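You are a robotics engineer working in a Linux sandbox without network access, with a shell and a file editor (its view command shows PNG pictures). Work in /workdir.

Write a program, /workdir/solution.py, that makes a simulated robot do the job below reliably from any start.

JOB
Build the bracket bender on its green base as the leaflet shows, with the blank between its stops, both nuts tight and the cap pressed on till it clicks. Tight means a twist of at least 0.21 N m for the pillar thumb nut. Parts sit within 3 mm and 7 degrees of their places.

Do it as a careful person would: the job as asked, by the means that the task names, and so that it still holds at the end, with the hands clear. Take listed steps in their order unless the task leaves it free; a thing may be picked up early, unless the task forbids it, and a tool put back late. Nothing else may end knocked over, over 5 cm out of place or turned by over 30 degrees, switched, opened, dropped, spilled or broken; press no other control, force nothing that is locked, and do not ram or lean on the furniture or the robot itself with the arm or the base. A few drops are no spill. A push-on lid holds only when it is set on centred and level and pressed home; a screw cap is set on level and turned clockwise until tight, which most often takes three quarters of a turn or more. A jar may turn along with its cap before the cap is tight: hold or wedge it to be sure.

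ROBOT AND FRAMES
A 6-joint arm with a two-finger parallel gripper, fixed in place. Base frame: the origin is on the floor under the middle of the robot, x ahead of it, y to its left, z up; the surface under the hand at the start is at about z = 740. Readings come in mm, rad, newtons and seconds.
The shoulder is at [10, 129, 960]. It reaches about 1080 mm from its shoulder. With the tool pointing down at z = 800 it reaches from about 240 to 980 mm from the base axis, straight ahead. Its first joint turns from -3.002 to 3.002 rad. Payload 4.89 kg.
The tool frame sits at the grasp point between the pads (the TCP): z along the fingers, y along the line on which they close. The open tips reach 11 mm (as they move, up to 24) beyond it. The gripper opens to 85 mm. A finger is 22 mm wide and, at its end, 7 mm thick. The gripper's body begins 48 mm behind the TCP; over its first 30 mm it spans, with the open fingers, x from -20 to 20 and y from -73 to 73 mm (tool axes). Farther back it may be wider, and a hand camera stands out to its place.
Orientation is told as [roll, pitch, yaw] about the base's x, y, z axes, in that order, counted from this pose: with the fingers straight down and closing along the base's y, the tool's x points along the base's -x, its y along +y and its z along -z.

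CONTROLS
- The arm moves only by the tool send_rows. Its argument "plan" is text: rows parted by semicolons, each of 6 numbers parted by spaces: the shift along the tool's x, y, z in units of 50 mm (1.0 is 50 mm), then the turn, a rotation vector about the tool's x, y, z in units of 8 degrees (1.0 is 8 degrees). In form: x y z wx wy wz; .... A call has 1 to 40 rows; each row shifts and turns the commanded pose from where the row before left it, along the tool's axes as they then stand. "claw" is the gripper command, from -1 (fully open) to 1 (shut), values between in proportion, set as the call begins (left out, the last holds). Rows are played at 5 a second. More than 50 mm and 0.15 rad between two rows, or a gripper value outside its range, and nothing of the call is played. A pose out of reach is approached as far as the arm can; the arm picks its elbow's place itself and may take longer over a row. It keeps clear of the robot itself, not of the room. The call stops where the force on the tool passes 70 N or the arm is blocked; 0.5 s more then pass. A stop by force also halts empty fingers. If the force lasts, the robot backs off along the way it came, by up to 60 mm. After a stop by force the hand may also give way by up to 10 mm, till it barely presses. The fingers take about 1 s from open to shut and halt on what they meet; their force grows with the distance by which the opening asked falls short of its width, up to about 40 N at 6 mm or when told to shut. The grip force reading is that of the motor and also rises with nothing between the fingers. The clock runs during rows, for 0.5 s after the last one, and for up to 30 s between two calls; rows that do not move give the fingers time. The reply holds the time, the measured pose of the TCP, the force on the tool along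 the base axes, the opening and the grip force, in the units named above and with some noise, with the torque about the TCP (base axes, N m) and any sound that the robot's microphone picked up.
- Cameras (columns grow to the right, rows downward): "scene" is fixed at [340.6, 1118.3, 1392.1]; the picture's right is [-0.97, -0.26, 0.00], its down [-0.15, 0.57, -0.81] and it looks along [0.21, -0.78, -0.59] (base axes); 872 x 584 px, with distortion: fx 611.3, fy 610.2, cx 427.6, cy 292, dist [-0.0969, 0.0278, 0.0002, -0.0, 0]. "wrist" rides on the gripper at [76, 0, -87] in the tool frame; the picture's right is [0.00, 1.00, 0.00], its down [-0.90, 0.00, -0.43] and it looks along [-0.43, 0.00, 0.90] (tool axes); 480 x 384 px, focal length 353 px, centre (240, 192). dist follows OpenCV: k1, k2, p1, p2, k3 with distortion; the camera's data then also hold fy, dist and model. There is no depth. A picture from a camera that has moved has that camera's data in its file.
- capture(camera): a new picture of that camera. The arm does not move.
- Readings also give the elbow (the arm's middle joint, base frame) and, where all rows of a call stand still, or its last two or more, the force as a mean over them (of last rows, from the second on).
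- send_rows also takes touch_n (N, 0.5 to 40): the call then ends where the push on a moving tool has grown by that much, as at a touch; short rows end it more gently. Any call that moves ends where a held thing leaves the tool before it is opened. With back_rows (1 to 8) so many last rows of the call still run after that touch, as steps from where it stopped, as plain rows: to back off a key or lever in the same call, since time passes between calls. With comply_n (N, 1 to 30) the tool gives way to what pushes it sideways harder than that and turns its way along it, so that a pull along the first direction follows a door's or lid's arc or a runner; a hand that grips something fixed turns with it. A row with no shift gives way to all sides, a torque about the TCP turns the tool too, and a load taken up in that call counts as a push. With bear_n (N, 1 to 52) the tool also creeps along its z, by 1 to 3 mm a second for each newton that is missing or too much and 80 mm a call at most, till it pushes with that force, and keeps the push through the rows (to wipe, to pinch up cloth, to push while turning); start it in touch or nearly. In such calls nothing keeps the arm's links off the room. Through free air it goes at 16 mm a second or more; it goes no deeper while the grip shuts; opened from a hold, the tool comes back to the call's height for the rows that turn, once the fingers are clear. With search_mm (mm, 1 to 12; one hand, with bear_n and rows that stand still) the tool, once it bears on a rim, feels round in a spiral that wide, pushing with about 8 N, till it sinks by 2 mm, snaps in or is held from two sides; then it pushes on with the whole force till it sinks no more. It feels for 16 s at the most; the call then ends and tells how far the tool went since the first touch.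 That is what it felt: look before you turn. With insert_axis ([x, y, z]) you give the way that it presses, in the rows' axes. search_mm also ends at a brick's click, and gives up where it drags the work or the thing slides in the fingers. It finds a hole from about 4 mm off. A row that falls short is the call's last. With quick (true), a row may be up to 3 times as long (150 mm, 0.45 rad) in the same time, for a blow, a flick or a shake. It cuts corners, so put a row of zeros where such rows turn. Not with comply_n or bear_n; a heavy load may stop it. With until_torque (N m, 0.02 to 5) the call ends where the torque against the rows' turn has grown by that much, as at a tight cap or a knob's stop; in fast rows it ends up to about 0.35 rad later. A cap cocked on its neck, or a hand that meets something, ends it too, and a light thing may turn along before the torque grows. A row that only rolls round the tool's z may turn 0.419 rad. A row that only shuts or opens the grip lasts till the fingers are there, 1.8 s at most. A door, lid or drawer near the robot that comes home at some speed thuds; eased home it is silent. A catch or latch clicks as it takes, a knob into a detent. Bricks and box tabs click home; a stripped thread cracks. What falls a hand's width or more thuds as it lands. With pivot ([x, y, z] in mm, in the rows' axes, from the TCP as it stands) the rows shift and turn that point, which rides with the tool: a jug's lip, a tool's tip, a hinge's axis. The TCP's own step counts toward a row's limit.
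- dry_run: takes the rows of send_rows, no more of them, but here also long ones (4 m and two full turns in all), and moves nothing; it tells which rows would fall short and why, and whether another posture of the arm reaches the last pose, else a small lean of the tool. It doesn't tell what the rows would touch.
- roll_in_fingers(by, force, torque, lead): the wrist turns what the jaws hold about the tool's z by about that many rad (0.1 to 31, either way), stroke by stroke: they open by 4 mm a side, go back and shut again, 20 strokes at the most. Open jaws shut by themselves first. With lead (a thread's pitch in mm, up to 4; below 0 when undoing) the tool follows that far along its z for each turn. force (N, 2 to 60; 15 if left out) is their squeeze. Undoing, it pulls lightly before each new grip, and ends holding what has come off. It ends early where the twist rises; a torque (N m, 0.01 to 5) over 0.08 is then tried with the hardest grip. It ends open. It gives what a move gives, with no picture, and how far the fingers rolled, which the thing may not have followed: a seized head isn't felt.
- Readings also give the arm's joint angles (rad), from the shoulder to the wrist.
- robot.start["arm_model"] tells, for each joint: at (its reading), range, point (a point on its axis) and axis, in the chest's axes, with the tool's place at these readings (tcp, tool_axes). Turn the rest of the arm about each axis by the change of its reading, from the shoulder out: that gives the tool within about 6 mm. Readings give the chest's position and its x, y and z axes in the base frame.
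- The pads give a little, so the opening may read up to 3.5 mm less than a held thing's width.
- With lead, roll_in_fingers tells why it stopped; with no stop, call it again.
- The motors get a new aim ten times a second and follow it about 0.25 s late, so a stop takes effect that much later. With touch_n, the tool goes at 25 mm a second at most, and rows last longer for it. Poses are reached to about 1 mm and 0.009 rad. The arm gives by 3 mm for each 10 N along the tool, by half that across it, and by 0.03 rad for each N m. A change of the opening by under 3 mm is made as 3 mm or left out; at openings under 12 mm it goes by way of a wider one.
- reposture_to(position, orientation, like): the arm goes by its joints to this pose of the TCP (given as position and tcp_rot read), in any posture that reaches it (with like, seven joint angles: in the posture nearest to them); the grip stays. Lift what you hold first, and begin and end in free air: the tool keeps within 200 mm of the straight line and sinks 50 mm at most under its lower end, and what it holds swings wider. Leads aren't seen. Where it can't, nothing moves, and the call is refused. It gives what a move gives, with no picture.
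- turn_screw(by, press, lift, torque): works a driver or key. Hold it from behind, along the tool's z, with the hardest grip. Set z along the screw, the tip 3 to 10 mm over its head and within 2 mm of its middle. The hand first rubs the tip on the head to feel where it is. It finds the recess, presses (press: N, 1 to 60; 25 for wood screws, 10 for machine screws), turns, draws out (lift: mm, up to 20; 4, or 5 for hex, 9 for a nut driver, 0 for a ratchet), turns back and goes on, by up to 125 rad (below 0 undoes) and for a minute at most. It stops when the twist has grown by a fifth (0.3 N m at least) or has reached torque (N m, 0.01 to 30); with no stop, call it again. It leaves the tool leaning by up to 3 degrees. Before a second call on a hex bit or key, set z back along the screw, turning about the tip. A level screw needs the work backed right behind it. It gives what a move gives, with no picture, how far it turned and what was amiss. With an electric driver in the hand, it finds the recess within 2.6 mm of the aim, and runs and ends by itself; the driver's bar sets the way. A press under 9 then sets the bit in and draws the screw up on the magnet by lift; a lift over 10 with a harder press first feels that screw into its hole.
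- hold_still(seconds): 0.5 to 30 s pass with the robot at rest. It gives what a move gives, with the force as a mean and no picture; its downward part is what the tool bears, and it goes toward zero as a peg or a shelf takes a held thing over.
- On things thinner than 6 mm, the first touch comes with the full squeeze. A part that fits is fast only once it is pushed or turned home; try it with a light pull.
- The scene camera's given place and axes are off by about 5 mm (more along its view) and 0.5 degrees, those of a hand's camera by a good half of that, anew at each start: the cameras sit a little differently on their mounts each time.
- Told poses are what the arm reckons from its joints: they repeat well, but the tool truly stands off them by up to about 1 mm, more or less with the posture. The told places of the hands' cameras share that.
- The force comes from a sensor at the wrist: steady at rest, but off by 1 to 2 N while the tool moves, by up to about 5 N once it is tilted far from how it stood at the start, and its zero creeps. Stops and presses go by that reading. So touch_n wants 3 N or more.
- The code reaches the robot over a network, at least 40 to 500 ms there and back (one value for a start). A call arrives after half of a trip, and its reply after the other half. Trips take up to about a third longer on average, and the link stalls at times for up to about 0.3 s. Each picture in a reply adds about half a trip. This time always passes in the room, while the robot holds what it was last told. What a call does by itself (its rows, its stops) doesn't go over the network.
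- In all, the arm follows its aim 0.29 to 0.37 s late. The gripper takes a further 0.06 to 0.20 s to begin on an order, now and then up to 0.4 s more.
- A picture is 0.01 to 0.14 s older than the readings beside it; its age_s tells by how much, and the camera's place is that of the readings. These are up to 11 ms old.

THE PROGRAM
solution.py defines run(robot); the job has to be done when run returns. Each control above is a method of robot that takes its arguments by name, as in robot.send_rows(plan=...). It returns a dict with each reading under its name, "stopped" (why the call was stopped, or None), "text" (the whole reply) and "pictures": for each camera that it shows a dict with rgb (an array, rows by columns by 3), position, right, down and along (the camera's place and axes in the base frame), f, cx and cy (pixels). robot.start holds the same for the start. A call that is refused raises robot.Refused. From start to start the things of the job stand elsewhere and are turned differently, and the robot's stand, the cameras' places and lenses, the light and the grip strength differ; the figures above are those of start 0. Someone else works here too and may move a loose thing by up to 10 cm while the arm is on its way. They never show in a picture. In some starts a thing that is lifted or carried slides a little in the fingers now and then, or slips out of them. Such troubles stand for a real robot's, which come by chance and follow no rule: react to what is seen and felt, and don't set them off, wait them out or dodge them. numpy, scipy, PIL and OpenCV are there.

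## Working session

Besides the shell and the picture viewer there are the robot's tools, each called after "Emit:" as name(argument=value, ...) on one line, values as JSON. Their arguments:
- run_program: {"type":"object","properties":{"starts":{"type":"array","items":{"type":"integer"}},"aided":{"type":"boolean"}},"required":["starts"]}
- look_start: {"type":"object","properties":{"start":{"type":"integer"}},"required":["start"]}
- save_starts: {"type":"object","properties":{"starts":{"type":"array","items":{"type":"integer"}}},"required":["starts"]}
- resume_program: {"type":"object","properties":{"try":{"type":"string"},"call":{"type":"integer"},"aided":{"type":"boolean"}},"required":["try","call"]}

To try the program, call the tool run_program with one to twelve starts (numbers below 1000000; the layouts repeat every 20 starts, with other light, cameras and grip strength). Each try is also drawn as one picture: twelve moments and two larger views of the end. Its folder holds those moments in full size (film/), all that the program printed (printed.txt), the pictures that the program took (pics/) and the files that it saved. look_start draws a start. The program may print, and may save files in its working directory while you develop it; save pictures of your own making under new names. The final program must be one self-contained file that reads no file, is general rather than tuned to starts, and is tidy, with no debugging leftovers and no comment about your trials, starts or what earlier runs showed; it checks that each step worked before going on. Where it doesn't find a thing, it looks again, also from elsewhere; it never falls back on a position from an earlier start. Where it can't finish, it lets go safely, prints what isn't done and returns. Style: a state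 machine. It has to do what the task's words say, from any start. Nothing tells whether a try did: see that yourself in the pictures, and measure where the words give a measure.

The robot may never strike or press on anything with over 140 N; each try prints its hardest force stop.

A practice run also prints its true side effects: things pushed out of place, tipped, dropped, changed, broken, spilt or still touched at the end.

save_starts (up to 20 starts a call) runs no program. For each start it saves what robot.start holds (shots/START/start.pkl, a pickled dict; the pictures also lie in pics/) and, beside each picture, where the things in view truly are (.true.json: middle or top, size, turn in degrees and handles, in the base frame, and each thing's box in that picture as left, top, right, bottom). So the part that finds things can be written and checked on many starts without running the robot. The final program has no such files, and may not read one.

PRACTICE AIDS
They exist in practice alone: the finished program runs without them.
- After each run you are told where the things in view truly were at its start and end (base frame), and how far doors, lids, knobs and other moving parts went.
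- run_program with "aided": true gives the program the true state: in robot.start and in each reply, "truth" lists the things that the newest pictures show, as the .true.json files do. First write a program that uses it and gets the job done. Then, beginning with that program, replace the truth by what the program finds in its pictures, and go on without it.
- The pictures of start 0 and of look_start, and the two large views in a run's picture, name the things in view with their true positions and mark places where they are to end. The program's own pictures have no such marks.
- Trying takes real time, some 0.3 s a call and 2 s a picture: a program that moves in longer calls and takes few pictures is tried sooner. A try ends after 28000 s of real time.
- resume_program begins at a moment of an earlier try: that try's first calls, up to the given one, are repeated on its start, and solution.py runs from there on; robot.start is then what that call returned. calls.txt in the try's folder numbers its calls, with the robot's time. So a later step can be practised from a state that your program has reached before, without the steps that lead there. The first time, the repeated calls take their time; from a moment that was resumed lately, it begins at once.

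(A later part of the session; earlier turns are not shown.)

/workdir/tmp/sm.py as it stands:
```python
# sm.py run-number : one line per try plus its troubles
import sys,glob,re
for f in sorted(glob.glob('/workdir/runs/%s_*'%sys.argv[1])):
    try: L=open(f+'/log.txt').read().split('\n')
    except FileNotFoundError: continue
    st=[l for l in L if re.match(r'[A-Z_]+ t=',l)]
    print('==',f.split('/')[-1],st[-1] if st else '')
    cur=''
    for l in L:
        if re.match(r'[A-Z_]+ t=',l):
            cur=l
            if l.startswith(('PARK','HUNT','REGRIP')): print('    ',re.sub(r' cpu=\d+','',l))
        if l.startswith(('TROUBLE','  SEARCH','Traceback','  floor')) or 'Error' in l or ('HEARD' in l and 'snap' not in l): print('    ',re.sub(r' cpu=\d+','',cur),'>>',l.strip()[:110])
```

Emit:
run_program(starts=[60,61,64,66,67,68,69,71,72,74,76,79])

```text
start 60: the program ran to its end; ended at 771 s after 291 calls; force stops 0; side effects: none; picture: runs/017_start60/film.png
truly, at the start (base frame, mm): bender base middle [600.0, 325.0, 794.0], turned -90.0 degrees; channel die middle [677.0, 559.0, 761.0], turned -85.0 degrees; scribed bracket blank middle [609.0, 553.0, 762.0], turned -85.0 degrees; punch plate middle [672.0, 50.0, 763.0], turned -90.0 degrees; forming punch middle [586.0, 173.0, 776.0], turned 83.0 degrees; steel dowel middle [552.0, 552.0, 764.0], turned -123.0 degrees; blank stop middle [538.0, 519.0, 763.0], turned -85.0 degrees; spring seat middle [537.0, 694.0, 759.0], turned -85.0 degrees; urethane spring middle [615.0, 720.0, 771.0], turned 69.0 degrees; guide bush middle [541.0, 88.0, 759.0], turned -72.0 degrees; pillar washer middle [526.0, 8.0, 759.0], turned -90.0 degrees; steel dowel middle [595.0, 460.0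, 744.0], turned 173.0 degrees; blank stop middle [536.0, 450.0, 744.0], turned 93.0 degrees; spring seat middle [542.0, 642.0, 759.0], turned -85.0 degrees; urethane spring middle [688.0, 689.0, 771.0], turned 42.0 degrees; guide bush middle [598.0, 64.0, 759.0], turned -90.0 degrees
truly, at the end (base frame, mm): bender base middle [600.0, 325.0, 794.0], turned -90.0 degrees; channel die middle [677.0, 559.0, 761.0], turned -85.0 degrees; scribed bracket blank middle [609.0, 553.0, 762.0], turned -85.0 degrees; punch plate middle [672.0, 50.0, 763.0], turned -90.0 degrees; forming punch middle [586.0, 173.0, 776.0], turned 83.0 degrees; steel dowel middle [600.0, 285.0, 761.0], turned -113.0 degrees; blank stop middle [538.0, 519.0, 763.0], turned -85.0 degrees; spring seat middle [537.0, 694.0, 759.0], turned -85.0 degrees; urethane spring middle [615.0, 720.0, 771.0], turned 69.0 degrees; guide bush middle [541.0, 88.0, 759.0], turned -72.0 degrees; pillar washer middle [526.0, 8.0, 759.0], turned -90.0 degrees; steel dowel middle [595.0, 460.0, 744.0], turned 173.0 degrees; blank stop middle [536.0, 450.0, 744.0], turned 93.0 degrees; spring seat middle [542.0, 642.0, 759.0], turned -85.0 degrees; urethane spring middle [688.0, 689.0, 771.0], turned 42.0 degrees; guide bush middle [598.0, 64.0, 759.0], turned -90.0 degrees
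choose: there is no room to grip the dowel
choose: there is no room to grip the dowel
choose: there is no room to grip the dowel
choose: there is no room to grip the dowel
choose: there is no room to grip the dowel
choose: there is no room to grip the dowel
choose: there is no room to grip the dowel
choose: there is no room to grip the dowel
choose: there is no room to grip the dowel
Not done: dowel, die, stop, stop, blank, spring seat, spring seat, spring, spring, plate, bush, bush, punch, washer, washer, nut, nut, cap

start 61: the program ran to its end; ended at 817 s after 411 calls; force stops 0; side effects: none; picture: runs/017_start61/film.png
truly, at the start (base frame, mm): bender base middle [650.0, -175.0, 794.0], turned -90.0 degrees; channel die middle [742.0, 51.0, 761.0], turned -91.0 degrees; scribed bracket blank middle [674.0, 53.0, 762.0], turned -91.0 degrees; punch plate middle [722.0, -441.0, 763.0], turned -91.0 degrees; forming punch middle [650.0, -354.0, 776.0], turned -91.0 degrees; steel dowel middle [714.0, 221.0, 764.0], turned 148.0 degrees; blank stop middle [599.0, 26.0, 763.0], turned -91.0 degrees; spring seat middle [618.0, 200.0, 759.0], turned -91.0 degrees; urethane spring middle [687.0, 185.0, 771.0], turned -91.0 degrees; guide bush middle [517.0, -567.0, 752.0], turned -45.0 degrees; pillar washer middle [576.0, -480.0, 759.0], turned -91.0 degrees; steel dowel middle [619.0, 81.0, 764.0], turned -117.0 degrees; blank stop middle [598.0, -4.0, 763.0], turned -91.0 degrees; spring seat middle [616.0, 148.0, 759.0], turned -91.0 degrees; urethane spring middle [772.0, 198.0, 771.0], turned -148.0 degrees; guide bush middle [649.0, -425.0, 759.0], turned -91.0 degrees
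truly, at the end (base frame, mm): bender base middle [650.0, -175.0, 794.0], turned -90.0 degrees; channel die middle [650.0, -174.0, 770.0], turned -90.0 degrees; scribed bracket blank middle [651.0, -174.0, 783.0], turned -90.0 degrees; punch plate middle [722.0, -441.0, 763.0], turned -91.0 degrees; forming punch middle [650.0, -354.0, 776.0], turned -91.0 degrees; blank stop middle [650.0, -235.0, 784.0], turned -140.0 degrees; spring seat middle [650.0, -85.0, 761.0], turned 161.0 degrees; urethane spring middle [651.0, -265.0, 786.0], turned -140.0 degrees; guide bush middle [517.0, -567.0, 752.0], turned -45.0 degrees; pillar washer middle [576.0, -480.0, 759.0], turned -91.0 degrees; blank stop middle [651.0, -112.0, 784.0], turned -151.0 degrees; spring seat middle [650.0, -265.0, 761.0], turned -1.0 degrees; urethane spring middle [771.0, 199.0, 771.0], turned -151.0 degrees; guide bush middle [649.0, -425.0, 759.0], turned -91.0 degrees; pillar washer middle [647.0, -481.0, 759.0], turned -91.0 degrees; striking cap middle [563.0, -369.0, 760.0], turned -69.0 degrees
take: the fingers did not shut on the spring
take: the fingers did not shut on the spring
take: the fingers did not shut on the spring
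take: the fingers did not shut on the spring
take: the fingers did not shut on the spring
take: the fingers did not shut on the spring
take: the fingers did not shut on the spring
take: the fingers did not shut on the spring
take: the fingers did not shut on the spring
Not done: spring, plate, bush, bush, punch, washer, washer, nut, nut, cap

start 64: the program ran to its end; ended at 929 s after 410 calls; force stops 0; side effects: none; picture: runs/017_start64/film.png
truly, at the start (base frame, mm): bender base middle [525.0, 453.0, 794.0], turned 40.0 degrees; channel die middle [399.0, 684.0, 761.0], turned -45.0 degrees; scribed bracket blank middle [351.0, 636.0, 762.0], turned -45.0 degrees; punch plate middle [753.0, 329.0, 763.0], turned -44.0 degrees; forming punch middle [641.0, 335.0, 776.0], turned -44.0 degrees; steel dowel middle [315.0, 740.0, 764.0], turned -103.0 degrees; spring seat middle [205.0, 697.0, 759.0], turned -45.0 degrees; urethane spring middle [198.0, 780.0, 755.0], turned 51.0 degrees; guide bush middle [631.0, 252.0, 759.0], turned 97.0 degrees; pillar washer middle [682.0, 195.0, 759.0], turned -44.0 degrees; steel dowel middle [298.0, 692.0, 764.0], turned 42.0 degrees; spring seat middle [242.0, 660.0, 759.0], turned -45.0 degrees; urethane spring middle [251.0, 830.0, 755.0], turned -137.0 degrees; guide bush middle [692.0, 286.0, 759.0], turned -44.0 degrees; pillar washer middle [732.0, 247.0, 759.0], turned -44.0 degrees; striking cap middle [550.0, 315.0, 756.0], turned 4.0 degrees
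truly, at the end (base frame, mm): bender base middle [525.0, 453.0, 794.0], turned 40.0 degrees; channel die middle [526.0, 454.0, 770.0], turned -140.0 degrees; scribed bracket blank middle [526.0, 454.0, 783.0], turned -140.0 degrees; punch plate middle [753.0, 329.0, 763.0], turned -44.0 degrees; forming punch middle [641.0, 335.0, 776.0], turned -44.0 degrees; spring seat middle [595.0, 511.0, 761.0], turned -93.0 degrees; urethane spring middle [190.0, 777.0, 754.0], turned 49.0 degrees; guide bush middle [631.0, 252.0, 759.0], turned 97.0 degrees; pillar washer middle [682.0, 195.0, 759.0], turned -44.0 degrees; spring seat middle [456.0, 396.0, 761.0], turned -46.0 degrees; urethane spring middle [251.0, 830.0, 755.0], turned -137.0 degrees; guide bush middle [692.0, 286.0, 759.0], turned -44.0 degrees; pillar washer middle [732.0, 247.0, 759.0], turned -44.0 degrees; striking cap middle [550.0, 315.0, 756.0], turned 4.0 degrees; pillar thumb nut middle [722.0, 156.0, 757.0], turned -44.0 degrees; pillar thumb nut middle [772.0, 208.0, 757.0], turned -44.0 degrees
take: the fingers did not shut on the spring
take: the fingers did not shut on the spring
take: the fingers did not shut on the spring
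take: the fingers did not shut on the spring
take: the fingers did not shut on the spring
take: the fingers did not shut on the spring
take: the fingers did not shut on the spring
take: the fingers did not shut on the spring
take: the fingers did not shut on the spring
Not done: spring, spring, plate, bush, bush, punch, washer, washer, nut, nut, cap

start 66: the program ran to its end; ended at 665 s after 315 calls; force stops 0; side effects: none; picture: runs/017_start66/film.png
truly, at the start (base frame, mm): bender base middle [595.0, 241.0, 794.0], turned 48.0 degrees; channel die middle [674.0, 452.0, 761.0], turned -93.0 degrees; scribed bracket blank middle [606.0, 455.0, 762.0], turned -93.0 degrees; punch plate middle [672.0, -50.0, 763.0], turned -90.0 degrees; forming punch middle [585.0, 122.0, 765.0], turned -179.0 degrees; steel dowel middle [584.0, 572.0, 764.0], turned 19.0 degrees; blank stop middle [530.0, 431.0, 763.0], turned -93.0 degrees; spring seat middle [553.0, 604.0, 759.0], turned -93.0 degrees; urethane spring middle [686.0, 657.0, 755.0], turned -8.0 degrees; guide bush middle [526.0, -36.0, 759.0], turned -90.0 degrees; pillar washer middle [526.0, -92.0, 759.0], turned -90.0 degrees; steel dowel middle [500.0, 601.0, 764.0], turned 144.0 degrees; blank stop middle [529.0, 401.0, 763.0], turned -93.0 degrees; spring seat middle [550.0, 552.0, 759.0], turned -93.0 degrees; urethane spring middle [682.0, 585.0, 771.0], turned -93.0 degrees; guide bush middle [598.0, -36.0, 759.0], turned -90.0 degrees
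truly, at the end (base frame, mm): bender base middle [596.0, 257.0, 794.0], turned 41.0 degrees; channel die middle [596.0, 257.0, 770.0], turned -139.0 degrees; scribed bracket blank middle [596.0, 258.0, 783.0], turned -139.0 degrees; punch plate middle [672.0, -50.0, 763.0], turned -90.0 degrees; forming punch middle [586.0, 121.0, 758.0], turned 178.0 degrees; blank stop middle [550.0, 217.0, 784.0], turned -109.0 degrees; spring seat middle [664.0, 317.0, 761.0], turned -105.0 degrees; urethane spring middle [686.0, 657.0, 755.0], turned -8.0 degrees; guide bush middle [526.0, -36.0, 759.0], turned -90.0 degrees; pillar washer middle [526.0, -92.0, 759.0], turned -90.0 degrees; blank stop middle [642.0, 298.0, 784.0], turned -109.0 degrees; spring seat middle [529.0, 198.0, 761.0], turned -103.0 degrees; urethane spring middle [529.0, 198.0, 786.0], turned -134.0 degrees; guide bush middle [598.0, -36.0, 759.0], turned -90.0 degrees; pillar washer middle [598.0, -92.0, 759.0], turned -90.0 degrees; striking cap middle [539.0, 19.0, 760.0], turned -71.0 degrees
take: the fingers met something beside the spring
recover: the arm did not arrive (out of reach)
take: the fingers met something beside the spring
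recover: the arm did not arrive (out of reach)
take: the fingers met something beside the spring
recover: the arm did not arrive (out of reach)
take: the fingers met something beside the spring
recover: the arm did not arrive (out of reach)
take: the fingers met something beside the spring
Not done: spring, plate, bush, bush, punch, washer, washer, nut, nut, cap
give_up: the arm did not arrive (out of reach)

start 67: the program ran to its end; ended at 934 s after 430 calls; force stops 0; side effects: none; picture: runs/017_start67/film.png
truly, at the start (base frame, mm): bender base middle [600.0, 75.0, 794.0], turned -90.0 degrees; channel die middle [682.0, 302.0, 761.0], turned -88.0 degrees; scribed bracket blank middle [614.0, 300.0, 762.0], turned -88.0 degrees; punch plate middle [667.0, -192.0, 763.0], turned -91.0 degrees; forming punch middle [595.0, -106.0, 776.0], turned -91.0 degrees; steel dowel middle [650.0, 465.0, 764.0], turned 83.0 degrees; blank stop middle [541.0, 270.0, 763.0], turned -88.0 degrees; spring seat middle [550.0, 445.0, 759.0], turned -88.0 degrees; urethane spring middle [701.0, 419.0, 771.0], turned -40.0 degrees; guide bush middle [522.0, -176.0, 759.0], turned -91.0 degrees; pillar washer middle [521.0, -232.0, 759.0], turned -91.0 degrees; steel dowel middle [593.0, 467.0, 764.0], turned -167.0 degrees; blank stop middle [542.0, 240.0, 763.0], turned -88.0 degrees; spring seat middle [551.0, 393.0, 759.0], turned -88.0 degrees; urethane spring middle [466.0, 474.0, 754.0], turned 71.0 degrees; guide bush middle [594.0, -177.0, 759.0], turned -91.0 degrees
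truly, at the end (base frame, mm): bender base middle [600.0, 75.0, 794.0], turned -90.0 degrees; channel die middle [600.0, 76.0, 770.0], turned 91.0 degrees; scribed bracket blank middle [600.0, 76.0, 783.0], turned 91.0 degrees; punch plate middle [667.0, -192.0, 763.0], turned -91.0 degrees; forming punch middle [595.0, -106.0, 776.0], turned -91.0 degrees; blank stop middle [599.0, 138.0, 784.0], turned -37.0 degrees; spring seat middle [600.0, 165.0, 761.0], turned -179.0 degrees; urethane spring middle [701.0, 417.0, 771.0], turned -40.0 degrees; blank stop middle [600.0, 15.0, 784.0], turned -151.0 degrees; spring seat middle [600.0, -15.0, 761.0], turned -168.0 degrees; urethane spring middle [466.0, 474.0, 754.0], turned 71.0 degrees; die parts board middle [615.0, 349.0, 752.0], turned -88.0 degrees; bender leaflet middle [854.0, 48.0, 873.0], turned -92.0 degrees
take: the fingers met something beside the die
take: the fingers did not shut on the spring
take: the fingers did not shut on the spring
take: the fingers did not shut on the spring
take: the fingers did not shut on the spring
take: the fingers did not shut on the spring
take: the fingers did not shut on the spring
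take: the fingers did not shut on the spring
take: the fingers did not shut on the spring
take: the fingers did not shut on the spring
Not done: spring, spring, plate, bush, bush, punch, washer, washer, nut, nut, cap

start 68: the program ran to its end; ended at 788 s after 397 calls; force stops 0; side effects: none; picture: runs/017_start68/film.png
truly, at the start (base frame, mm): bender base middle [585.0, 294.0, 794.0], turned -173.0 degrees; channel die middle [666.0, 552.0, 761.0], turned -90.0 degrees; scribed bracket blank middle [598.0, 552.0, 762.0], turned -90.0 degrees; punch plate middle [678.0, 58.0, 763.0], turned -91.0 degrees; forming punch middle [592.0, 168.0, 776.0], turned -6.0 degrees; steel dowel middle [645.0, 717.0, 764.0], turned 173.0 degrees; blank stop middle [524.0, 524.0, 763.0], turned -90.0 degrees; spring seat middle [538.0, 698.0, 759.0], turned -90.0 degrees; urethane spring middle [587.0, 658.0, 771.0], turned -66.0 degrees; guide bush middle [519.0, 89.0, 759.0], turned -108.0 degrees; pillar washer middle [531.0, 17.0, 759.0], turned -91.0 degrees; steel dowel middle [576.0, 731.0, 755.0], turned 31.0 degrees; blank stop middle [524.0, 494.0, 763.0], turned -90.0 degrees; spring seat middle [538.0, 646.0, 759.0], turned -90.0 degrees; urethane spring middle [681.0, 712.0, 771.0], turned 99.0 degrees; guide bush middle [604.0, 73.0, 759.0], turned -91.0 degrees
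truly, at the end (base frame, mm): bender base middle [585.0, 294.0, 794.0], turned -173.0 degrees; channel die middle [585.0, 294.0, 770.0], turned -172.0 degrees; scribed bracket blank middle [586.0, 293.0, 783.0], turned -173.0 degrees; punch plate middle [678.0, 58.0, 763.0], turned -91.0 degrees; forming punch middle [592.0, 168.0, 776.0], turned -6.0 degrees; spring seat middle [674.0, 305.0, 761.0], turned -80.0 degrees; urethane spring middle [564.0, 577.0, 771.0], turned -63.0 degrees; guide bush middle [519.0, 89.0, 759.0], turned -108.0 degrees; pillar washer middle [531.0, 17.0, 759.0], turned -91.0 degrees; blank stop middle [646.0, 302.0, 784.0], turned -100.0 degrees; urethane spring middle [681.0, 712.0, 771.0], turned 99.0 degrees; guide bush middle [604.0, 73.0, 759.0], turned -91.0 degrees; pillar washer middle [603.0, 17.0, 759.0], turned -91.0 degrees; striking cap middle [525.0, 166.0, 760.0], turned 16.0 degrees; pillar thumb nut middle [531.0, -39.0, 757.0], turned -91.0 degrees; pillar thumb nut middle [603.0, -39.0, 757.0], turned -91.0 degrees
take: the fingers did not shut on the spring
take: the fingers did not shut on the spring
take: the fingers did not shut on the spring
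take: the fingers did not shut on the spring
take: the fingers did not shut on the spring
take: the fingers did not shut on the spring
take: the fingers did not shut on the spring
take: the fingers did not shut on the spring
take: the fingers did not shut on the spring
Not done: spring, spring, plate, bush, bush, punch, washer, washer, nut, nut, cap

start 69: the program ran to its end; ended at 1298 s after 418 calls; force stops 0; side effects: none; picture: runs/017_start69/film.png
truly, at the start (base frame, mm): bender base middle [592.0, 356.0, 794.0], turned -139.0 degrees; channel die middle [666.0, 602.0, 761.0], turned -90.0 degrees; scribed bracket blank middle [598.0, 602.0, 762.0], turned -90.0 degrees; punch plate middle [672.0, 100.0, 763.0], turned -90.0 degrees; forming punch middle [598.0, 185.0, 776.0], turned -90.0 degrees; steel dowel middle [612.0, 687.0, 764.0], turned -141.0 degrees; blank stop middle [524.0, 574.0, 763.0], turned -90.0 degrees; spring seat middle [538.0, 748.0, 759.0], turned -90.0 degrees; urethane spring middle [608.0, 735.0, 771.0], turned -90.0 degrees; guide bush middle [526.0, 114.0, 759.0], turned -90.0 degrees; pillar washer middle [526.0, 58.0, 759.0], turned -90.0 degrees; steel dowel middle [496.0, 747.0, 764.0], turned -11.0 degrees; blank stop middle [524.0, 544.0, 763.0], turned -90.0 degrees; spring seat middle [538.0, 696.0, 759.0], turned -90.0 degrees; urethane spring middle [665.0, 814.0, 754.0], turned 2.0 degrees; guide bush middle [598.0, 114.0, 759.0], turned -90.0 degrees
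truly, at the end (base frame, mm): bender base middle [592.0, 356.0, 794.0], turned -139.0 degrees; channel die middle [592.0, 356.0, 770.0], turned -139.0 degrees; scribed bracket blank middle [593.0, 356.0, 783.0], turned -139.0 degrees; punch plate middle [592.0, 355.0, 814.0], turned 41.0 degrees; forming punch middle [592.0, 355.0, 815.0], turned -139.0 degrees; spring seat middle [661.0, 415.0, 760.0], turned -111.0 degrees; guide bush middle [660.0, 415.0, 818.0], turned -56.0 degrees; pillar washer middle [660.0, 415.0, 830.0], turned -51.0 degrees; spring seat middle [524.0, 297.0, 760.0], turned -78.0 degrees; guide bush middle [524.0, 297.0, 818.0], turned -92.0 degrees; pillar washer middle [524.0, 297.0, 830.0], turned -73.0 degrees; striking cap middle [592.0, 355.0, 841.0], turned -69.0 degrees; pillar thumb nut middle [660.0, 415.0, 840.0], turned -105.0 degrees; pillar thumb nut middle [524.0, 297.0, 840.0], turned -130.0 degrees; bender leaflet middle [834.0, 323.0, 873.0], turned -92.0 degrees; punch parts board middle [600.0, 100.0, 752.0], turned -90.0 degrees
bring: the arm did not arrive (stopped in row 17: the held thing left the tool)
The bender is built: both nuts are tight and the cap has clicked.

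start 71: the program ran to its end; ended at 388 s after 179 calls; force stops 0; side effects: bd stop1 is still touched; picture: runs/017_start71/film.png
truly, at the start (base frame, mm): bender base middle [610.0, 357.0, 794.0], turned -10.0 degrees; channel die middle [673.0, 557.0, 761.0], turned -94.0 degrees; scribed bracket blank middle [606.0, 562.0, 762.0], turned -94.0 degrees; punch plate middle [672.0, 50.0, 763.0], turned -90.0 degrees; forming punch middle [547.0, 196.0, 767.0], turned -100.0 degrees; steel dowel middle [658.0, 645.0, 764.0], turned 127.0 degrees; blank stop middle [530.0, 539.0, 763.0], turned -94.0 degrees; spring seat middle [556.0, 712.0, 759.0], turned -94.0 degrees; urethane spring middle [505.0, 715.0, 771.0], turned -178.0 degrees; guide bush middle [526.0, 64.0, 759.0], turned -90.0 degrees; pillar washer middle [526.0, 8.0, 759.0], turned -90.0 degrees; steel dowel middle [593.0, 664.0, 764.0], turned -12.0 degrees; blank stop middle [544.0, 473.0, 744.0], turned 175.0 degrees; spring seat middle [552.0, 660.0, 759.0], turned -94.0 degrees; urethane spring middle [694.0, 713.0, 771.0], turned 110.0 degrees; guide bush middle [598.0, 64.0, 759.0], turned -90.0 degrees
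truly, at the end (base frame, mm): bender base middle [610.0, 357.0, 794.0], turned -10.0 degrees; channel die middle [609.0, 357.0, 770.0], turned 170.0 degrees; scribed bracket blank middle [605.0, 562.0, 762.0], turned -94.0 degrees; punch plate middle [672.0, 50.0, 763.0], turned -90.0 degrees; forming punch middle [547.0, 196.0, 767.0], turned -100.0 degrees; blank stop middle [669.0, 346.0, 784.0], turned -118.0 degrees; spring seat middle [556.0, 712.0, 759.0], turned -94.0 degrees; urethane spring middle [505.0, 715.0, 771.0], turned -178.0 degrees; guide bush middle [526.0, 64.0, 759.0], turned -90.0 degrees; pillar washer middle [526.0, 8.0, 759.0], turned -90.0 degrees; steel dowel middle [570.0, 364.0, 761.0], turned -39.0 degrees; blank stop middle [542.0, 359.0, 1053.0], turned -109.0 degrees; spring seat middle [552.0, 660.0, 759.0], turned -94.0 degrees; urethane spring middle [694.0, 713.0, 771.0], turned 110.0 degrees; guide bush middle [598.0, 64.0, 759.0], turned -90.0 degrees; pillar washer middle [598.0, 8.0, 759.0], turned -90.0 degrees
bring: the stop has slid too far in the fingers
park: there is no free table
bring: the stop has slid too far in the fingers
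park: there is no free table
park: there is no free table
park: there is no free table
park: there is no free table
park: there is no free table
park: there is no free table
Not done: stop, blank, spring seat, spring seat, spring, spring, plate, bush, bush, punch, washer, washer, nut, nut, cap
give_up: there is no free table

start 72: the program ran to its end; ended at 710 s after 313 calls; force stops 0; side effects: none; picture: runs/017_start72/film.png
truly, at the start (base frame, mm): bender base middle [600.0, 175.0, 794.0], turned -90.0 degrees; channel die middle [666.0, 402.0, 761.0], turned -90.0 degrees; scribed bracket blank middle [598.0, 402.0, 762.0], turned -90.0 degrees; punch plate middle [672.0, -100.0, 763.0], turned -90.0 degrees; forming punch middle [598.0, -15.0, 776.0], turned -90.0 degrees; steel dowel middle [487.0, 563.0, 764.0], turned -26.0 degrees; blank stop middle [524.0, 374.0, 763.0], turned -90.0 degrees; spring seat middle [538.0, 548.0, 759.0], turned -90.0 degrees; urethane spring middle [619.0, 616.0, 754.0], turned 3.0 degrees; guide bush middle [526.0, -86.0, 759.0], turned -90.0 degrees; pillar washer middle [526.0, -142.0, 759.0], turned -90.0 degrees; steel dowel middle [715.0, 318.0, 755.0], turned 103.0 degrees; blank stop middle [524.0, 344.0, 763.0], turned -90.0 degrees; spring seat middle [538.0, 496.0, 759.0], turned -90.0 degrees; urethane spring middle [687.0, 521.0, 771.0], turned 44.0 degrees; guide bush middle [578.0, -82.0, 759.0], turned -1.0 degrees
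truly, at the end (base frame, mm): bender base middle [606.0, 182.0, 794.0], turned -85.0 degrees; channel die middle [607.0, 183.0, 770.0], turned -85.0 degrees; scribed bracket blank middle [607.0, 184.0, 783.0], turned -86.0 degrees; punch plate middle [672.0, -100.0, 763.0], turned -90.0 degrees; forming punch middle [598.0, -15.0, 776.0], turned -90.0 degrees; spring seat middle [599.0, 272.0, 761.0], turned 151.0 degrees; urethane spring middle [619.0, 616.0, 754.0], turned 3.0 degrees; guide bush middle [526.0, -86.0, 759.0], turned -90.0 degrees; pillar washer middle [526.0, -142.0, 759.0], turned -90.0 degrees; blank stop middle [602.0, 244.0, 784.0], turned -61.0 degrees; guide bush middle [578.0, -82.0, 759.0], turned -1.0 degrees; pillar washer middle [598.0, -142.0, 759.0], turned -90.0 degrees; pillar thumb nut middle [526.0, -198.0, 757.0], turned -90.0 degrees; pillar thumb nut middle [598.0, -198.0, 757.0], turned -90.0 degrees; die parts board middle [600.0, 450.0, 752.0], turned -90.0 degrees; bender leaflet middle [843.0, 155.0, 873.0], turned -89.0 degrees
take: the fingers met something beside the spring
recover: the arm did not arrive (out of reach)
take: the fingers met something beside the spring
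recover: the arm did not arrive (out of reach)
take: the fingers met something beside the spring
recover: the arm did not arrive (out of reach)
take: the fingers met something beside the spring
recover: the arm did not arrive (out of reach)
take: the fingers met something beside the spring
Not done: spring, plate, bush, bush, punch, washer, washer, nut, nut, cap
give_up: the arm did not arrive (out of reach)

start 74: the program ran to its end; ended at 980 s after 394 calls; force stops 0; side effects: none; picture: runs/017_start74/film.png
truly, at the start (base frame, mm): bender base middle [650.0, 325.0, 794.0], turned -90.0 degrees; channel die middle [716.0, 552.0, 761.0], turned -90.0 degrees; scribed bracket blank middle [648.0, 552.0, 762.0], turned -90.0 degrees; punch plate middle [722.0, 50.0, 763.0], turned -90.0 degrees; forming punch middle [648.0, 135.0, 776.0], turned -90.0 degrees; steel dowel middle [648.0, 638.0, 764.0], turned 68.0 degrees; blank stop middle [574.0, 524.0, 763.0], turned -90.0 degrees; spring seat middle [588.0, 698.0, 759.0], turned -90.0 degrees; urethane spring middle [658.0, 685.0, 771.0], turned -90.0 degrees; guide bush middle [576.0, 64.0, 759.0], turned -90.0 degrees; pillar washer middle [576.0, 8.0, 759.0], turned -90.0 degrees; steel dowel middle [562.0, 456.0, 744.0], turned 173.0 degrees; blank stop middle [574.0, 494.0, 763.0], turned -90.0 degrees; spring seat middle [588.0, 646.0, 759.0], turned -90.0 degrees; urethane spring middle [685.0, 754.0, 755.0], turned -171.0 degrees; guide bush middle [648.0, 64.0, 759.0], turned -90.0 degrees
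truly, at the end (base frame, mm): bender base middle [650.0, 325.0, 794.0], turned -90.0 degrees; channel die middle [716.0, 552.0, 761.0], turned -90.0 degrees; scribed bracket blank middle [648.0, 552.0, 762.0], turned -90.0 degrees; punch plate middle [722.0, 50.0, 763.0], turned -90.0 degrees; forming punch middle [648.0, 135.0, 776.0], turned -90.0 degrees; steel dowel middle [650.0, 285.0, 761.0], turned 73.0 degrees; blank stop middle [574.0, 524.0, 763.0], turned -90.0 degrees; spring seat middle [588.0, 698.0, 759.0], turned -90.0 degrees; urethane spring middle [658.0, 685.0, 771.0], turned -90.0 degrees; steel dowel middle [562.0, 456.0, 744.0], turned 173.0 degrees; blank stop middle [574.0, 494.0, 763.0], turned -90.0 degrees; spring seat middle [588.0, 646.0, 759.0], turned -90.0 degrees; urethane spring middle [685.0, 754.0, 755.0], turned -171.0 degrees; guide bush middle [648.0, 64.0, 759.0], turned -90.0 degrees; pillar washer middle [648.0, 8.0, 759.0], turned -90.0 degrees; striking cap middle [573.0, 159.0, 760.0], turned -156.0 degrees
Not done: dowel, die, stop, stop, blank, spring seat, spring seat, spring, spring, plate, bush, bush, punch, washer, washer, nut, nut, cap

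start 76: the program ran to its end; ended at 699 s after 342 calls; force stops 0; side effects: none; picture: runs/017_start76/film.png
truly, at the start (base frame, mm): bender base middle [600.0, 375.0, 794.0], turned -90.0 degrees; channel die middle [666.0, 602.0, 761.0], turned -90.0 degrees; scribed bracket blank middle [598.0, 602.0, 762.0], turned -90.0 degrees; punch plate middle [672.0, 100.0, 763.0], turned -90.0 degrees; forming punch middle [598.0, 185.0, 776.0], turned -90.0 degrees; steel dowel middle [561.0, 518.0, 755.0], turned -85.0 degrees; blank stop middle [524.0, 574.0, 763.0], turned -90.0 degrees; spring seat middle [538.0, 748.0, 759.0], turned -90.0 degrees; urethane spring middle [689.0, 816.0, 754.0], turned 179.0 degrees; guide bush middle [467.0, 4.0, 753.0], turned -32.0 degrees; pillar washer middle [526.0, 58.0, 759.0], turned -90.0 degrees; steel dowel middle [618.0, 676.0, 764.0], turned 175.0 degrees; blank stop middle [553.0, 534.0, 753.0], turned -170.0 degrees; spring seat middle [538.0, 696.0, 759.0], turned -90.0 degrees; urethane spring middle [660.0, 705.0, 771.0], turned 119.0 degrees; guide bush middle [598.0, 114.0, 759.0], turned -90.0 degrees
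truly, at the end (base frame, mm): bender base middle [600.0, 375.0, 794.0], turned -90.0 degrees; channel die middle [601.0, 374.0, 770.0], turned -90.0 degrees; scribed bracket blank middle [598.0, 602.0, 762.0], turned -90.0 degrees; punch plate middle [672.0, 100.0, 763.0], turned -90.0 degrees; forming punch middle [598.0, 185.0, 776.0], turned -90.0 degrees; blank stop middle [601.0, 312.0, 784.0], turned -72.0 degrees; spring seat middle [538.0, 748.0, 759.0], turned -90.0 degrees; urethane spring middle [689.0, 816.0, 754.0], turned 179.0 degrees; steel dowel middle [600.0, 415.0, 761.0], turned -179.0 degrees; blank stop middle [627.0, 474.0, 762.0], turned -32.0 degrees; spring seat middle [538.0, 696.0, 759.0], turned -90.0 degrees; urethane spring middle [621.0, 715.0, 771.0], turned 117.0 degrees; striking cap middle [504.0, 261.0, 755.0], turned 158.0 degrees; pillar thumb nut middle [598.0, 2.0, 757.0], turned -90.0 degrees; die parts board middle [600.0, 650.0, 752.0], turned -90.0 degrees; bender leaflet middle [845.0, 391.0, 873.0], turned -94.0 degrees
bring: the arm did not arrive (stopped in row 5: the held thing left the tool)
choose: there is no room to grip the stop
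choose: there is no room to grip the stop
choose: there is no room to grip the stop
take: the fingers did not shut on the stop
recover: the arm did not arrive (stopped in row 2: the held thing left the tool)
insert: the stop does not go in
choose: there is no room to grip the stop
choose: there is no room to grip the stop
choose: there is no room to grip the stop
Not done: stop, blank, spring seat, spring seat, spring, spring, plate, bush, bush, punch, washer, washer, nut, nut, cap

start 79: the program ran to its end; ended at 986 s after 440 calls; force stops 0; side effects: none; picture: runs/017_start79/film.png
truly, at the start (base frame, mm): bender base middle [659.0, 254.0, 794.0], turned 6.0 degrees; channel die middle [716.0, 552.0, 761.0], turned -90.0 degrees; scribed bracket blank middle [648.0, 552.0, 762.0], turned -90.0 degrees; punch plate middle [722.0, 50.0, 763.0], turned -90.0 degrees; forming punch middle [636.0, 151.0, 776.0], turned 165.0 degrees; steel dowel middle [504.0, 720.0, 755.0], turned -47.0 degrees; blank stop middle [574.0, 524.0, 763.0], turned -90.0 degrees; spring seat middle [588.0, 698.0, 759.0], turned -90.0 degrees; urethane spring middle [705.0, 769.0, 755.0], turned 3.0 degrees; guide bush middle [576.0, 64.0, 759.0], turned -90.0 degrees; pillar washer middle [576.0, 8.0, 759.0], turned -90.0 degrees; steel dowel middle [674.0, 656.0, 764.0], turned 86.0 degrees; blank stop middle [574.0, 494.0, 763.0], turned -90.0 degrees; spring seat middle [588.0, 646.0, 759.0], turned -90.0 degrees; urethane spring middle [635.0, 720.0, 771.0], turned -80.0 degrees; guide bush middle [648.0, 64.0, 759.0], turned -90.0 degrees
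truly, at the end (base frame, mm): bender base middle [659.0, 254.0, 794.0], turned 6.0 degrees; channel die middle [659.0, 254.0, 770.0], turned -174.0 degrees; scribed bracket blank middle [660.0, 254.0, 783.0], turned -174.0 degrees; punch plate middle [722.0, 50.0, 763.0], turned -90.0 degrees; forming punch middle [636.0, 151.0, 776.0], turned 165.0 degrees; spring seat middle [748.0, 264.0, 761.0], turned -132.0 degrees; urethane spring middle [709.0, 773.0, 754.0], turned 6.0 degrees; guide bush middle [576.0, 64.0, 759.0], turned -90.0 degrees; pillar washer middle [576.0, 8.0, 759.0], turned -90.0 degrees; blank stop middle [720.0, 260.0, 784.0], turned -114.0 degrees; spring seat middle [570.0, 245.0, 761.0], turned -131.0 degrees; guide bush middle [648.0, 64.0, 759.0], turned -90.0 degrees; pillar washer middle [648.0, 8.0, 759.0], turned -90.0 degrees; striking cap middle [576.0, 135.0, 760.0], turned -90.0 degrees; pillar thumb nut middle [576.0, -48.0, 757.0], turned -90.0 degrees; pillar thumb nut middle [648.0, -48.0, 757.0], turned -90.0 degrees
take: the fingers did not shut on the spring
take: the fingers did not shut on the spring
take: the fingers did not shut on the spring
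take: the fingers did not shut on the spring
take: the fingers did not shut on the spring
take: the fingers did not shut on the spring
take: the fingers did not shut on the spring
take: the fingers did not shut on the spring
take: the fingers did not shut on the spring
Not done: spring, plate, bush, bush, punch, washer, washer, nut, nut, cap
```

```bash
cd /workdir
for s in 61 68 67; do echo == $s; awk '/^CHOOSE.*spring -?90/ && !/seat/{f=1} f' runs/017_start$s/log.txt | grep -E "plan|aim|at \(|shut|floor|study" | head -12 | cut -c1-170; done
```

```text
== 61
  plan spring (687.3 185.4 771.8) L0.0 Y-83.2 tilt 0.00 slant None open 42.80 room 12.00 lean 0.00 short 0.00 load [-0.    0.   51.77]
  aim spring (687.2 185.2 771.8) L0.0 Y-83.2 0.80 (0.14 -0.14 0.00 | 0.0 0.0 0.0)
  [v037 aim]
  at (0.16 0.32 -0.32 | 0.2 0.0 0.2) 43.20
  shut 28.70 40.40 [0.0, 0.6, 0.4]
  plan spring (771.7 198.2 772.0) L0.0 Y-8.1 tilt 0.00 slant None open 42.80 room 12.00 lean 0.00 short 0.00 load [ 0.   -0.   51.77]
  aim spring (771.7 198.2 772.0) L0.0 Y-8.1 0.81 (-0.03 -0.00 0.00 | 0.0 -0.0 0.0)
  [v040 aim]
  at (0.62 0.46 0.72 | 0.0 0.1 -0.1) 42.90
  shut 24.10 40.10 [0.5, 0.1, 0.9]
TROUBLE the fingers did not shut on the spring
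  study spring (771.4 198.3 772.1) L0.0 Y0.0 0.80
== 68
  plan spring (586.2 657.6 771.7) L0.0 Y-0.5 tilt 0.00 slant None open 42.80 room 12.00 lean 0.00 short 0.00 load [ 0.    0.   51.77]
  aim spring (586.2 657.5 771.7) L0.0 Y-0.5 0.83 (-0.05 -0.12 -0.00 | 0.0 -0.0 0.0)
  [v037 aim]
  at (0.23 0.43 0.11 | 0.2 0.2 -0.1) 43.20
  shut 24.40 37.00 [-0.2, 0.0, 1.0]
TROUBLE the fingers did not shut on the spring
  study spring (586.0 657.3 771.9) L0.0 Y0.1 0.83
  [v044 study]
  [v045 study]
  plan spring (586.0 657.3 771.9) L0.0 Y0.1 tilt 0.00 slant None open 42.80 room 12.00 lean 0.00 short 0.00 load [ 0.   -0.   51.77]
  aim spring (586.0 657.6 771.9) L0.0 Y0.1 0.86 (-0.00 0.25 -0.00 | 0.0 -0.0 0.0)
  [v046 aim]
== 67
  plan spring (701.2 419.5 770.9) L0.0 Y-8.9 tilt 0.00 slant None open 42.80 room 12.00 lean 0.00 short 0.00 load [ 0.    0.   51.77]
  aim spring (701.7 419.0 770.9) L0.0 Y-8.9 0.75 (0.58 -0.32 -0.00 | 0.0 -0.0 0.0)
  [v048 aim]
  at (-0.15 -0.07 -0.27 | 0.0 0.1 -0.1) 42.80
  shut 24.10 40.60 [-0.5, 1.0, 2.9]
TROUBLE the fingers did not shut on the spring
  study spring (701.5 418.7 771.5) L0.0 Y1.1 0.73
  [v055 study]
  [v056 study]
  plan spring (701.5 418.7 771.5) L0.0 Y1.1 tilt 0.00 slant None open 42.80 room 12.00 lean 0.00 short 0.00 load [ 0.    0.   51.77]
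  aim spring (701.5 418.6 771.5) L0.0 Y1.1 0.73 (-0.04 -0.15 -0.00 | 0.0 -0.0 0.0)
  [v057 aim]
```

```bash
cd /workdir; for s in 66 72; do echo == $s; grep -nE "^(CHOOSE|AIM|TAKE|RECOVER|TROUBLE)|plan|study|aim|floor|stack|dry" runs/017_start$s/log.txt | grep -v "\[v" | awk '/CHOOSE.*spring 90/ && !/seat/{f=1} f' | head -14 | cut -c1-190; grep -E "stack" runs/017_start$s/log.txt | tail -3; done; python tmp/sm.py 017 | grep -A8 -E "start(69|74)"
```

```text
== 66
265:CHOOSE t=433 cpu=39 call=198 spring 90.00
268:  study spring (684.9 657.9 754.6) L90.0 Y81.6 0.74
271:CHOOSE t=446 cpu=39 call=204 spring 90.00
272:  plan spring (684.9 657.9 754.6) L90.0 Y81.6 tilt 45.00 slant None open 42.80 room 2.84 lean 45.00 short 0.00 load [27.79 -0.   43.76]
273:AIM t=446 cpu=39 call=205 spring 90.00
274:  aim spring (684.9 658.2 754.6) L90.0 Y81.7 0.79 (0.00 -0.07 0.32 | -0.1 -0.0 0.0)
276:TAKE t=455 cpu=39 call=208 spring 90.00
277:  floor (14.50 3.47 -39.55 | -0.8 0.5 -0.7)
278:TROUBLE the fingers met something beside the spring
279:RECOVER t=461 cpu=39 call=210 spring 90.00
280:TROUBLE the arm did not arrive (out of reach)
281:RECOVER t=462 cpu=39 call=211 spring 90.00
282:CHOOSE t=463 cpu=39 call=212 spring 90.00
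291:CHOOSE t=485 cpu=41 call=225 spring 90.00
  stack 0.72 (-0.51 0.06 -0.02 | 0.0 0.0 -0.0) far 0.72 (-0.50 0.12 -0.02 | 0.0 0.0 -0.1)
  stack 0.77 (0.17 -0.12 -0.00 | 0.0 -0.0 0.1) far 0.77 (0.33 -0.06 0.01 | 0.0 -0.0 0.2)
  stack 0.74 (0.16 -0.12 -0.00 | 0.0 -0.0 0.0) far 0.73 (-0.04 -0.28 -0.01 | 0.0 0.0 -0.1)
== 72
262:CHOOSE t=453 cpu=30 call=196 spring 90.00
265:  study spring (617.7 616.9 753.5) L90.0 Y93.0 0.76
268:CHOOSE t=466 cpu=30 call=202 spring 90.00
269:  plan spring (617.7 616.9 753.5) L90.0 Y93.0 tilt 35.00 slant None open 42.80 room 8.25 lean 56.36 short 0.00 load [13.92  1.79 47.49]
270:AIM t=466 cpu=30 call=203 spring 90.00
271:  aim spring (618.5 616.6 753.5) L90.0 Y93.2 0.83 (-0.00 -0.88 -0.34 | -0.2 -0.0 0.0)
273:TAKE t=477 cpu=31 call=206 spring 90.00
274:  floor (7.29 6.77 -17.66 | -1.0 0.5 -0.5)
275:TROUBLE the fingers met something beside the spring
276:RECOVER t=484 cpu=31 call=208 spring 90.00
277:TROUBLE the arm did not arrive (out of reach)
278:RECOVER t=485 cpu=31 call=209 spring 90.00
279:CHOOSE t=486 cpu=31 call=210 spring 90.00
288:CHOOSE t=509 cpu=33 call=223 spring 90.00
  stack 0.79 (0.20 0.19 -0.02 | -0.0 0.0 -0.0) far 0.76 (0.16 0.26 -0.01 | -0.0 0.0 -0.2)
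  stack 0.80 (0.24 -0.58 0.01 | -0.0 -0.0 -0.0) far 0.79 (0.23 -0.68 0.00 | -0.0 0.0 -0.1)
  stack 0.79 (0.17 0.15 0.03 | -0.0 -0.0 -0.1) far 0.79 (0.17 0.15 0.03 | -0.0 -0.0 -0.1)
== 017_start69 FINISH t=1296 cpu=39 call=417
     INSERT t=168 call=80 dowel 40.00 >> SEARCH [ 0.05 -0.63 -1.62]
     BRING t=486 call=219 spring 90.00 >> HEARD thud stopped in row 17: the held thing left the tool; the commanded pose is now the measured one
     BRING t=486 call=219 spring 90.00 >> TROUBLE the arm did not arrive (stopped in row 17: the held thing left the tool)
     HUNT t=507 call=228 spring 90.00
== 017_start71 GIVE_UP t=388 cpu=33 call=179 stop 61.40
     PARK t=271 call=128 stop 61.40
     TAKE t=306 call=144 stop 61.40 >> floor (0.33 0.11 1.04 | 0.0 -0.4 0.0)
     BRING t=317 call=149 stop 61.40 >> TROUBLE the stop has slid too far in the fingers
--
== 017_start74 GIVE_UP t=976 cpu=136 call=393 dowel 40.00
     HUNT t=179 call=74 dowel -40.00
     HUNT t=260 call=103 dowel -40.00
     HUNT t=389 call=155 dowel 40.00
     HUNT t=459 call=185 dowel 40.00
     HUNT t=550 call=221 dowel 40.00
     HUNT t=636 call=256 dowel 40.00
     HUNT t=675 call=273 dowel 40.00
     HUNT t=750 call=303 dowel 40.00
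```

View /workdir/runs/017_start72/film.png

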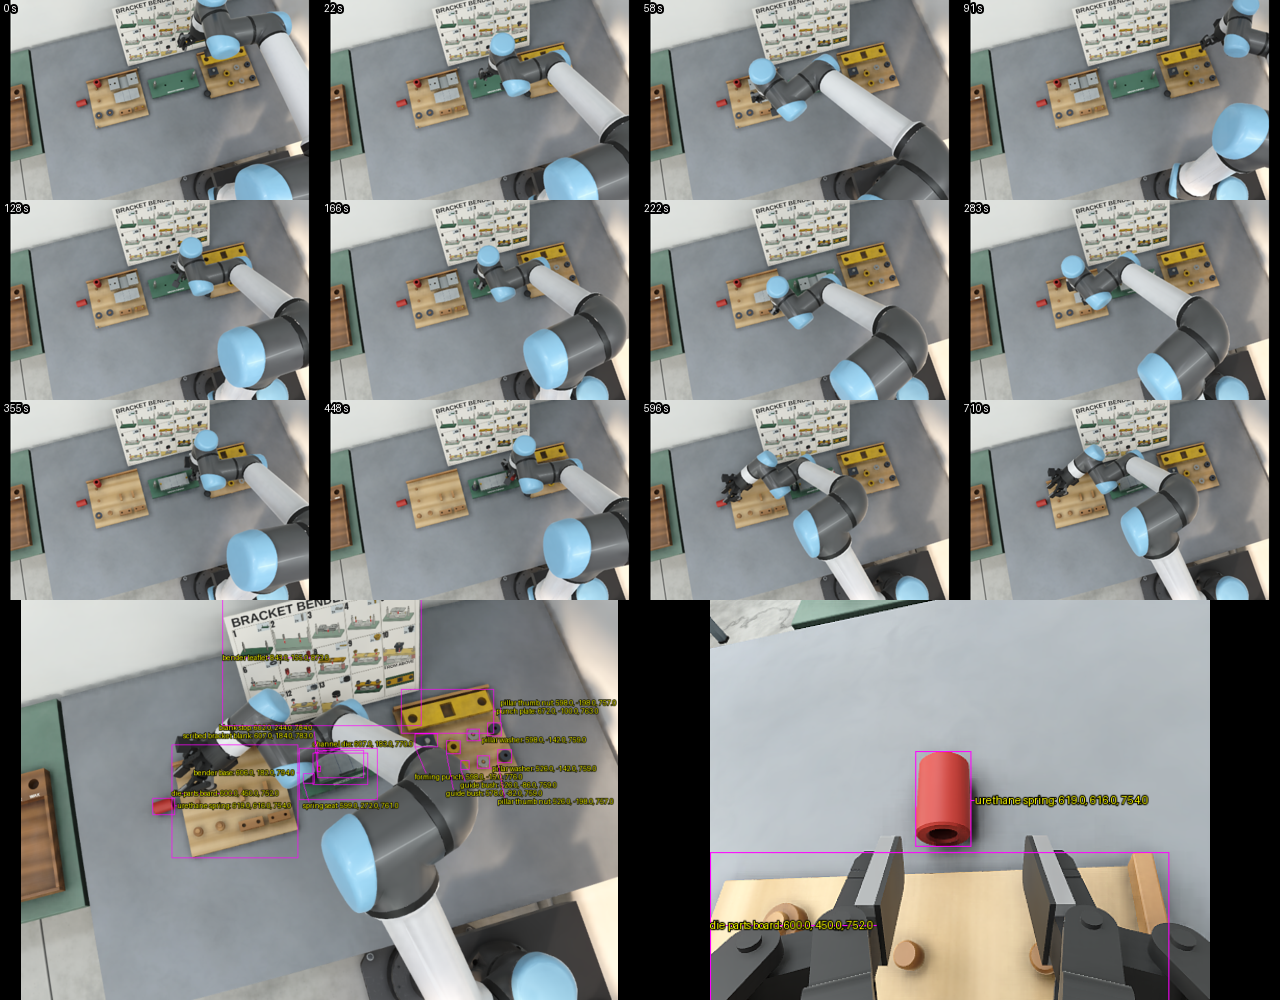

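```bash
cd /workdir; cat > tmp/rp.sh <<'E'
#!/bin/bash
# rp.sh folder lo hi
awk -v lo=$2 -v hi=$3 '/^[0-9]+ /{p=($1>=lo&&$1<=hi)} p' /workdir/runs/$1/replies.txt | sed -E 's/\| joints allow[^|]*//; s/\| chest position[^|]*\| chest axes: [^|]*//; s/\| mean force[^|]*//; s/\| elbow[^|]*//' | cut -c1-${4:-420}
E
chmod +x tmp/rp.sh; tmp/rp.sh 017_start72 204 210; tmp/rp.sh 017_start66 209 211
```

```text
204 send_rows {'plan': 2}
   time_s: 468.6 | position: [624.5, 623.5, 892.5] | tcp_rot: [0.004, 0.0, 0.904] | ft_force: [-0.2, -0.5, -0.4] | ft_torque: [0.07, -0.05, 0.0] | width: 85.2 | grip_force: 0.1 | joint angles: [0.674, 0.949, 0.0, 0.808, 1.758, 1.567, -0.229] 
205 send_rows {'plan': 35, 'claw': -0.7129411764705882}
   time_s: 476.7 | position: [631.6, 544.6, 802.2] | tcp_rot: [-0.432, 0.918, -1.868] | ft_force: [0.3, -0.8, -1.8] | ft_torque: [0.29, 0.02, 0.03] | width: 73.2 | grip_force: 0.0 | joint angles: [0.323, 0.922, 0.0, 1.499, 2.562, 0.592, 2.049] 
207 send_rows {'plan': 6, 'claw': -0.007058823529411784}
   time_s: 478.9 | position: [631.7, 547.2, 799.6] | tcp_rot: [-0.435, 0.913, -1.867] | ft_force: [0.2, -0.4, -2.4] | ft_torque: [0.34, 0.02, 0.02] | width: 43.2 | grip_force: 0.0 | joint angles: [0.326, 0.929, 0.0, 1.491, 2.557, 0.595, 2.051] 
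208 send_rows {'plan': 22, 'touch_n': 6}
   time_s: 483.8 | position: [632.3, 582.6, 782.7] | tcp_rot: [-0.41, 0.925, -1.857] | ft_force: [2.7, -3.2, -0.6] | ft_torque: [0.34, 0.13, 0.18] | width: 43.2 | grip_force: 0.0 | joint angles: [0.374, 1.005, 0.0, 1.419, 2.663, 0.604, 2.15] | the forearm leant on something, up to 77 N | hardest press of base, trunk or arm so far: 76 N | stops so far: 1 | stopped in row 22: the arm was blocked (forearm on something o
209 send_rows {'plan': 2}
   time_s: 485.0 | position: [640.3, 546.6, 806.8] | tcp_rot: [-0.41, 0.925, -1.857] | ft_force: [-0.1, -0.1, -2.2] | ft_torque: [0.3, 0.01, 0.0] | width: 43.2 | grip_force: 0.0 | joint angles: [0.323, 0.927, 0.0, 1.48, 2.571, 0.593, 2.059] | the forearm leant on something, up to 29 N | hardest press of base, trunk or arm so far: 76 N | stops so far: 1
210 send_rows {'plan': 2}
   time_s: 486.2 | position: [648.3, 509.5, 831.6] | tcp_rot: [-0.41, 0.925, -1.857] | ft_force: [0.0, -0.5, -3.0] | ft_torque: [0.42, 0.05, 0.0] | width: 43.2 | grip_force: 0.0 | joint angles: [0.267, 0.853, 0.0, 1.524, 2.461, 0.586, 1.962] | hardest press of base, trunk or arm so far: 76 N | stops so far: 1
209 send_rows {'plan': 6, 'claw': -0.007058823529411784}
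   time_s: 456.8 | position: [674.3, 590.9, 804.1] | tcp_rot: [0.003, 0.784, -1.709] | ft_force: [0.5, -0.9, -1.3] | ft_torque: [0.21, 0.02, 0.04] | width: 43.3 | grip_force: 0.1 | joint angles: [0.435, 0.956, 0.0, 1.398, 2.852, 0.939, 2.311] 
210 send_rows {'plan': 21, 'touch_n': 6}
   time_s: 461.2 | position: [681.1, 611.2, 803.3] | tcp_rot: [0.026, 0.794, -1.698] | ft_force: [0.8, -0.5, -2.2] | ft_torque: [0.26, 0.04, 0.05] | width: 43.3 | grip_force: 0.1 | joint angles: [0.457, 0.993, 0.0, 1.337, 2.866, 0.953, 2.342] | the forearm leant on something, up to 81 N | hardest press of base, trunk or arm so far: 81 N | stops so far: 1 | stopped in row 16: the arm was blocked (forearm on something 
211 send_rows {'plan': 2}
   time_s: 462.3 | position: [675.6, 579.2, 835.2] | tcp_rot: [0.028, 0.796, -1.698] | ft_force: [0.6, -0.9, -1.6] | ft_torque: [0.23, 0.02, 0.05] | width: 43.3 | grip_force: 0.1 | joint angles: [0.419, 0.895, 0.0, 1.436, 2.847, 0.932, 2.302] | hardest press of base, trunk or arm so far: 81 N | stops so far: 1
```

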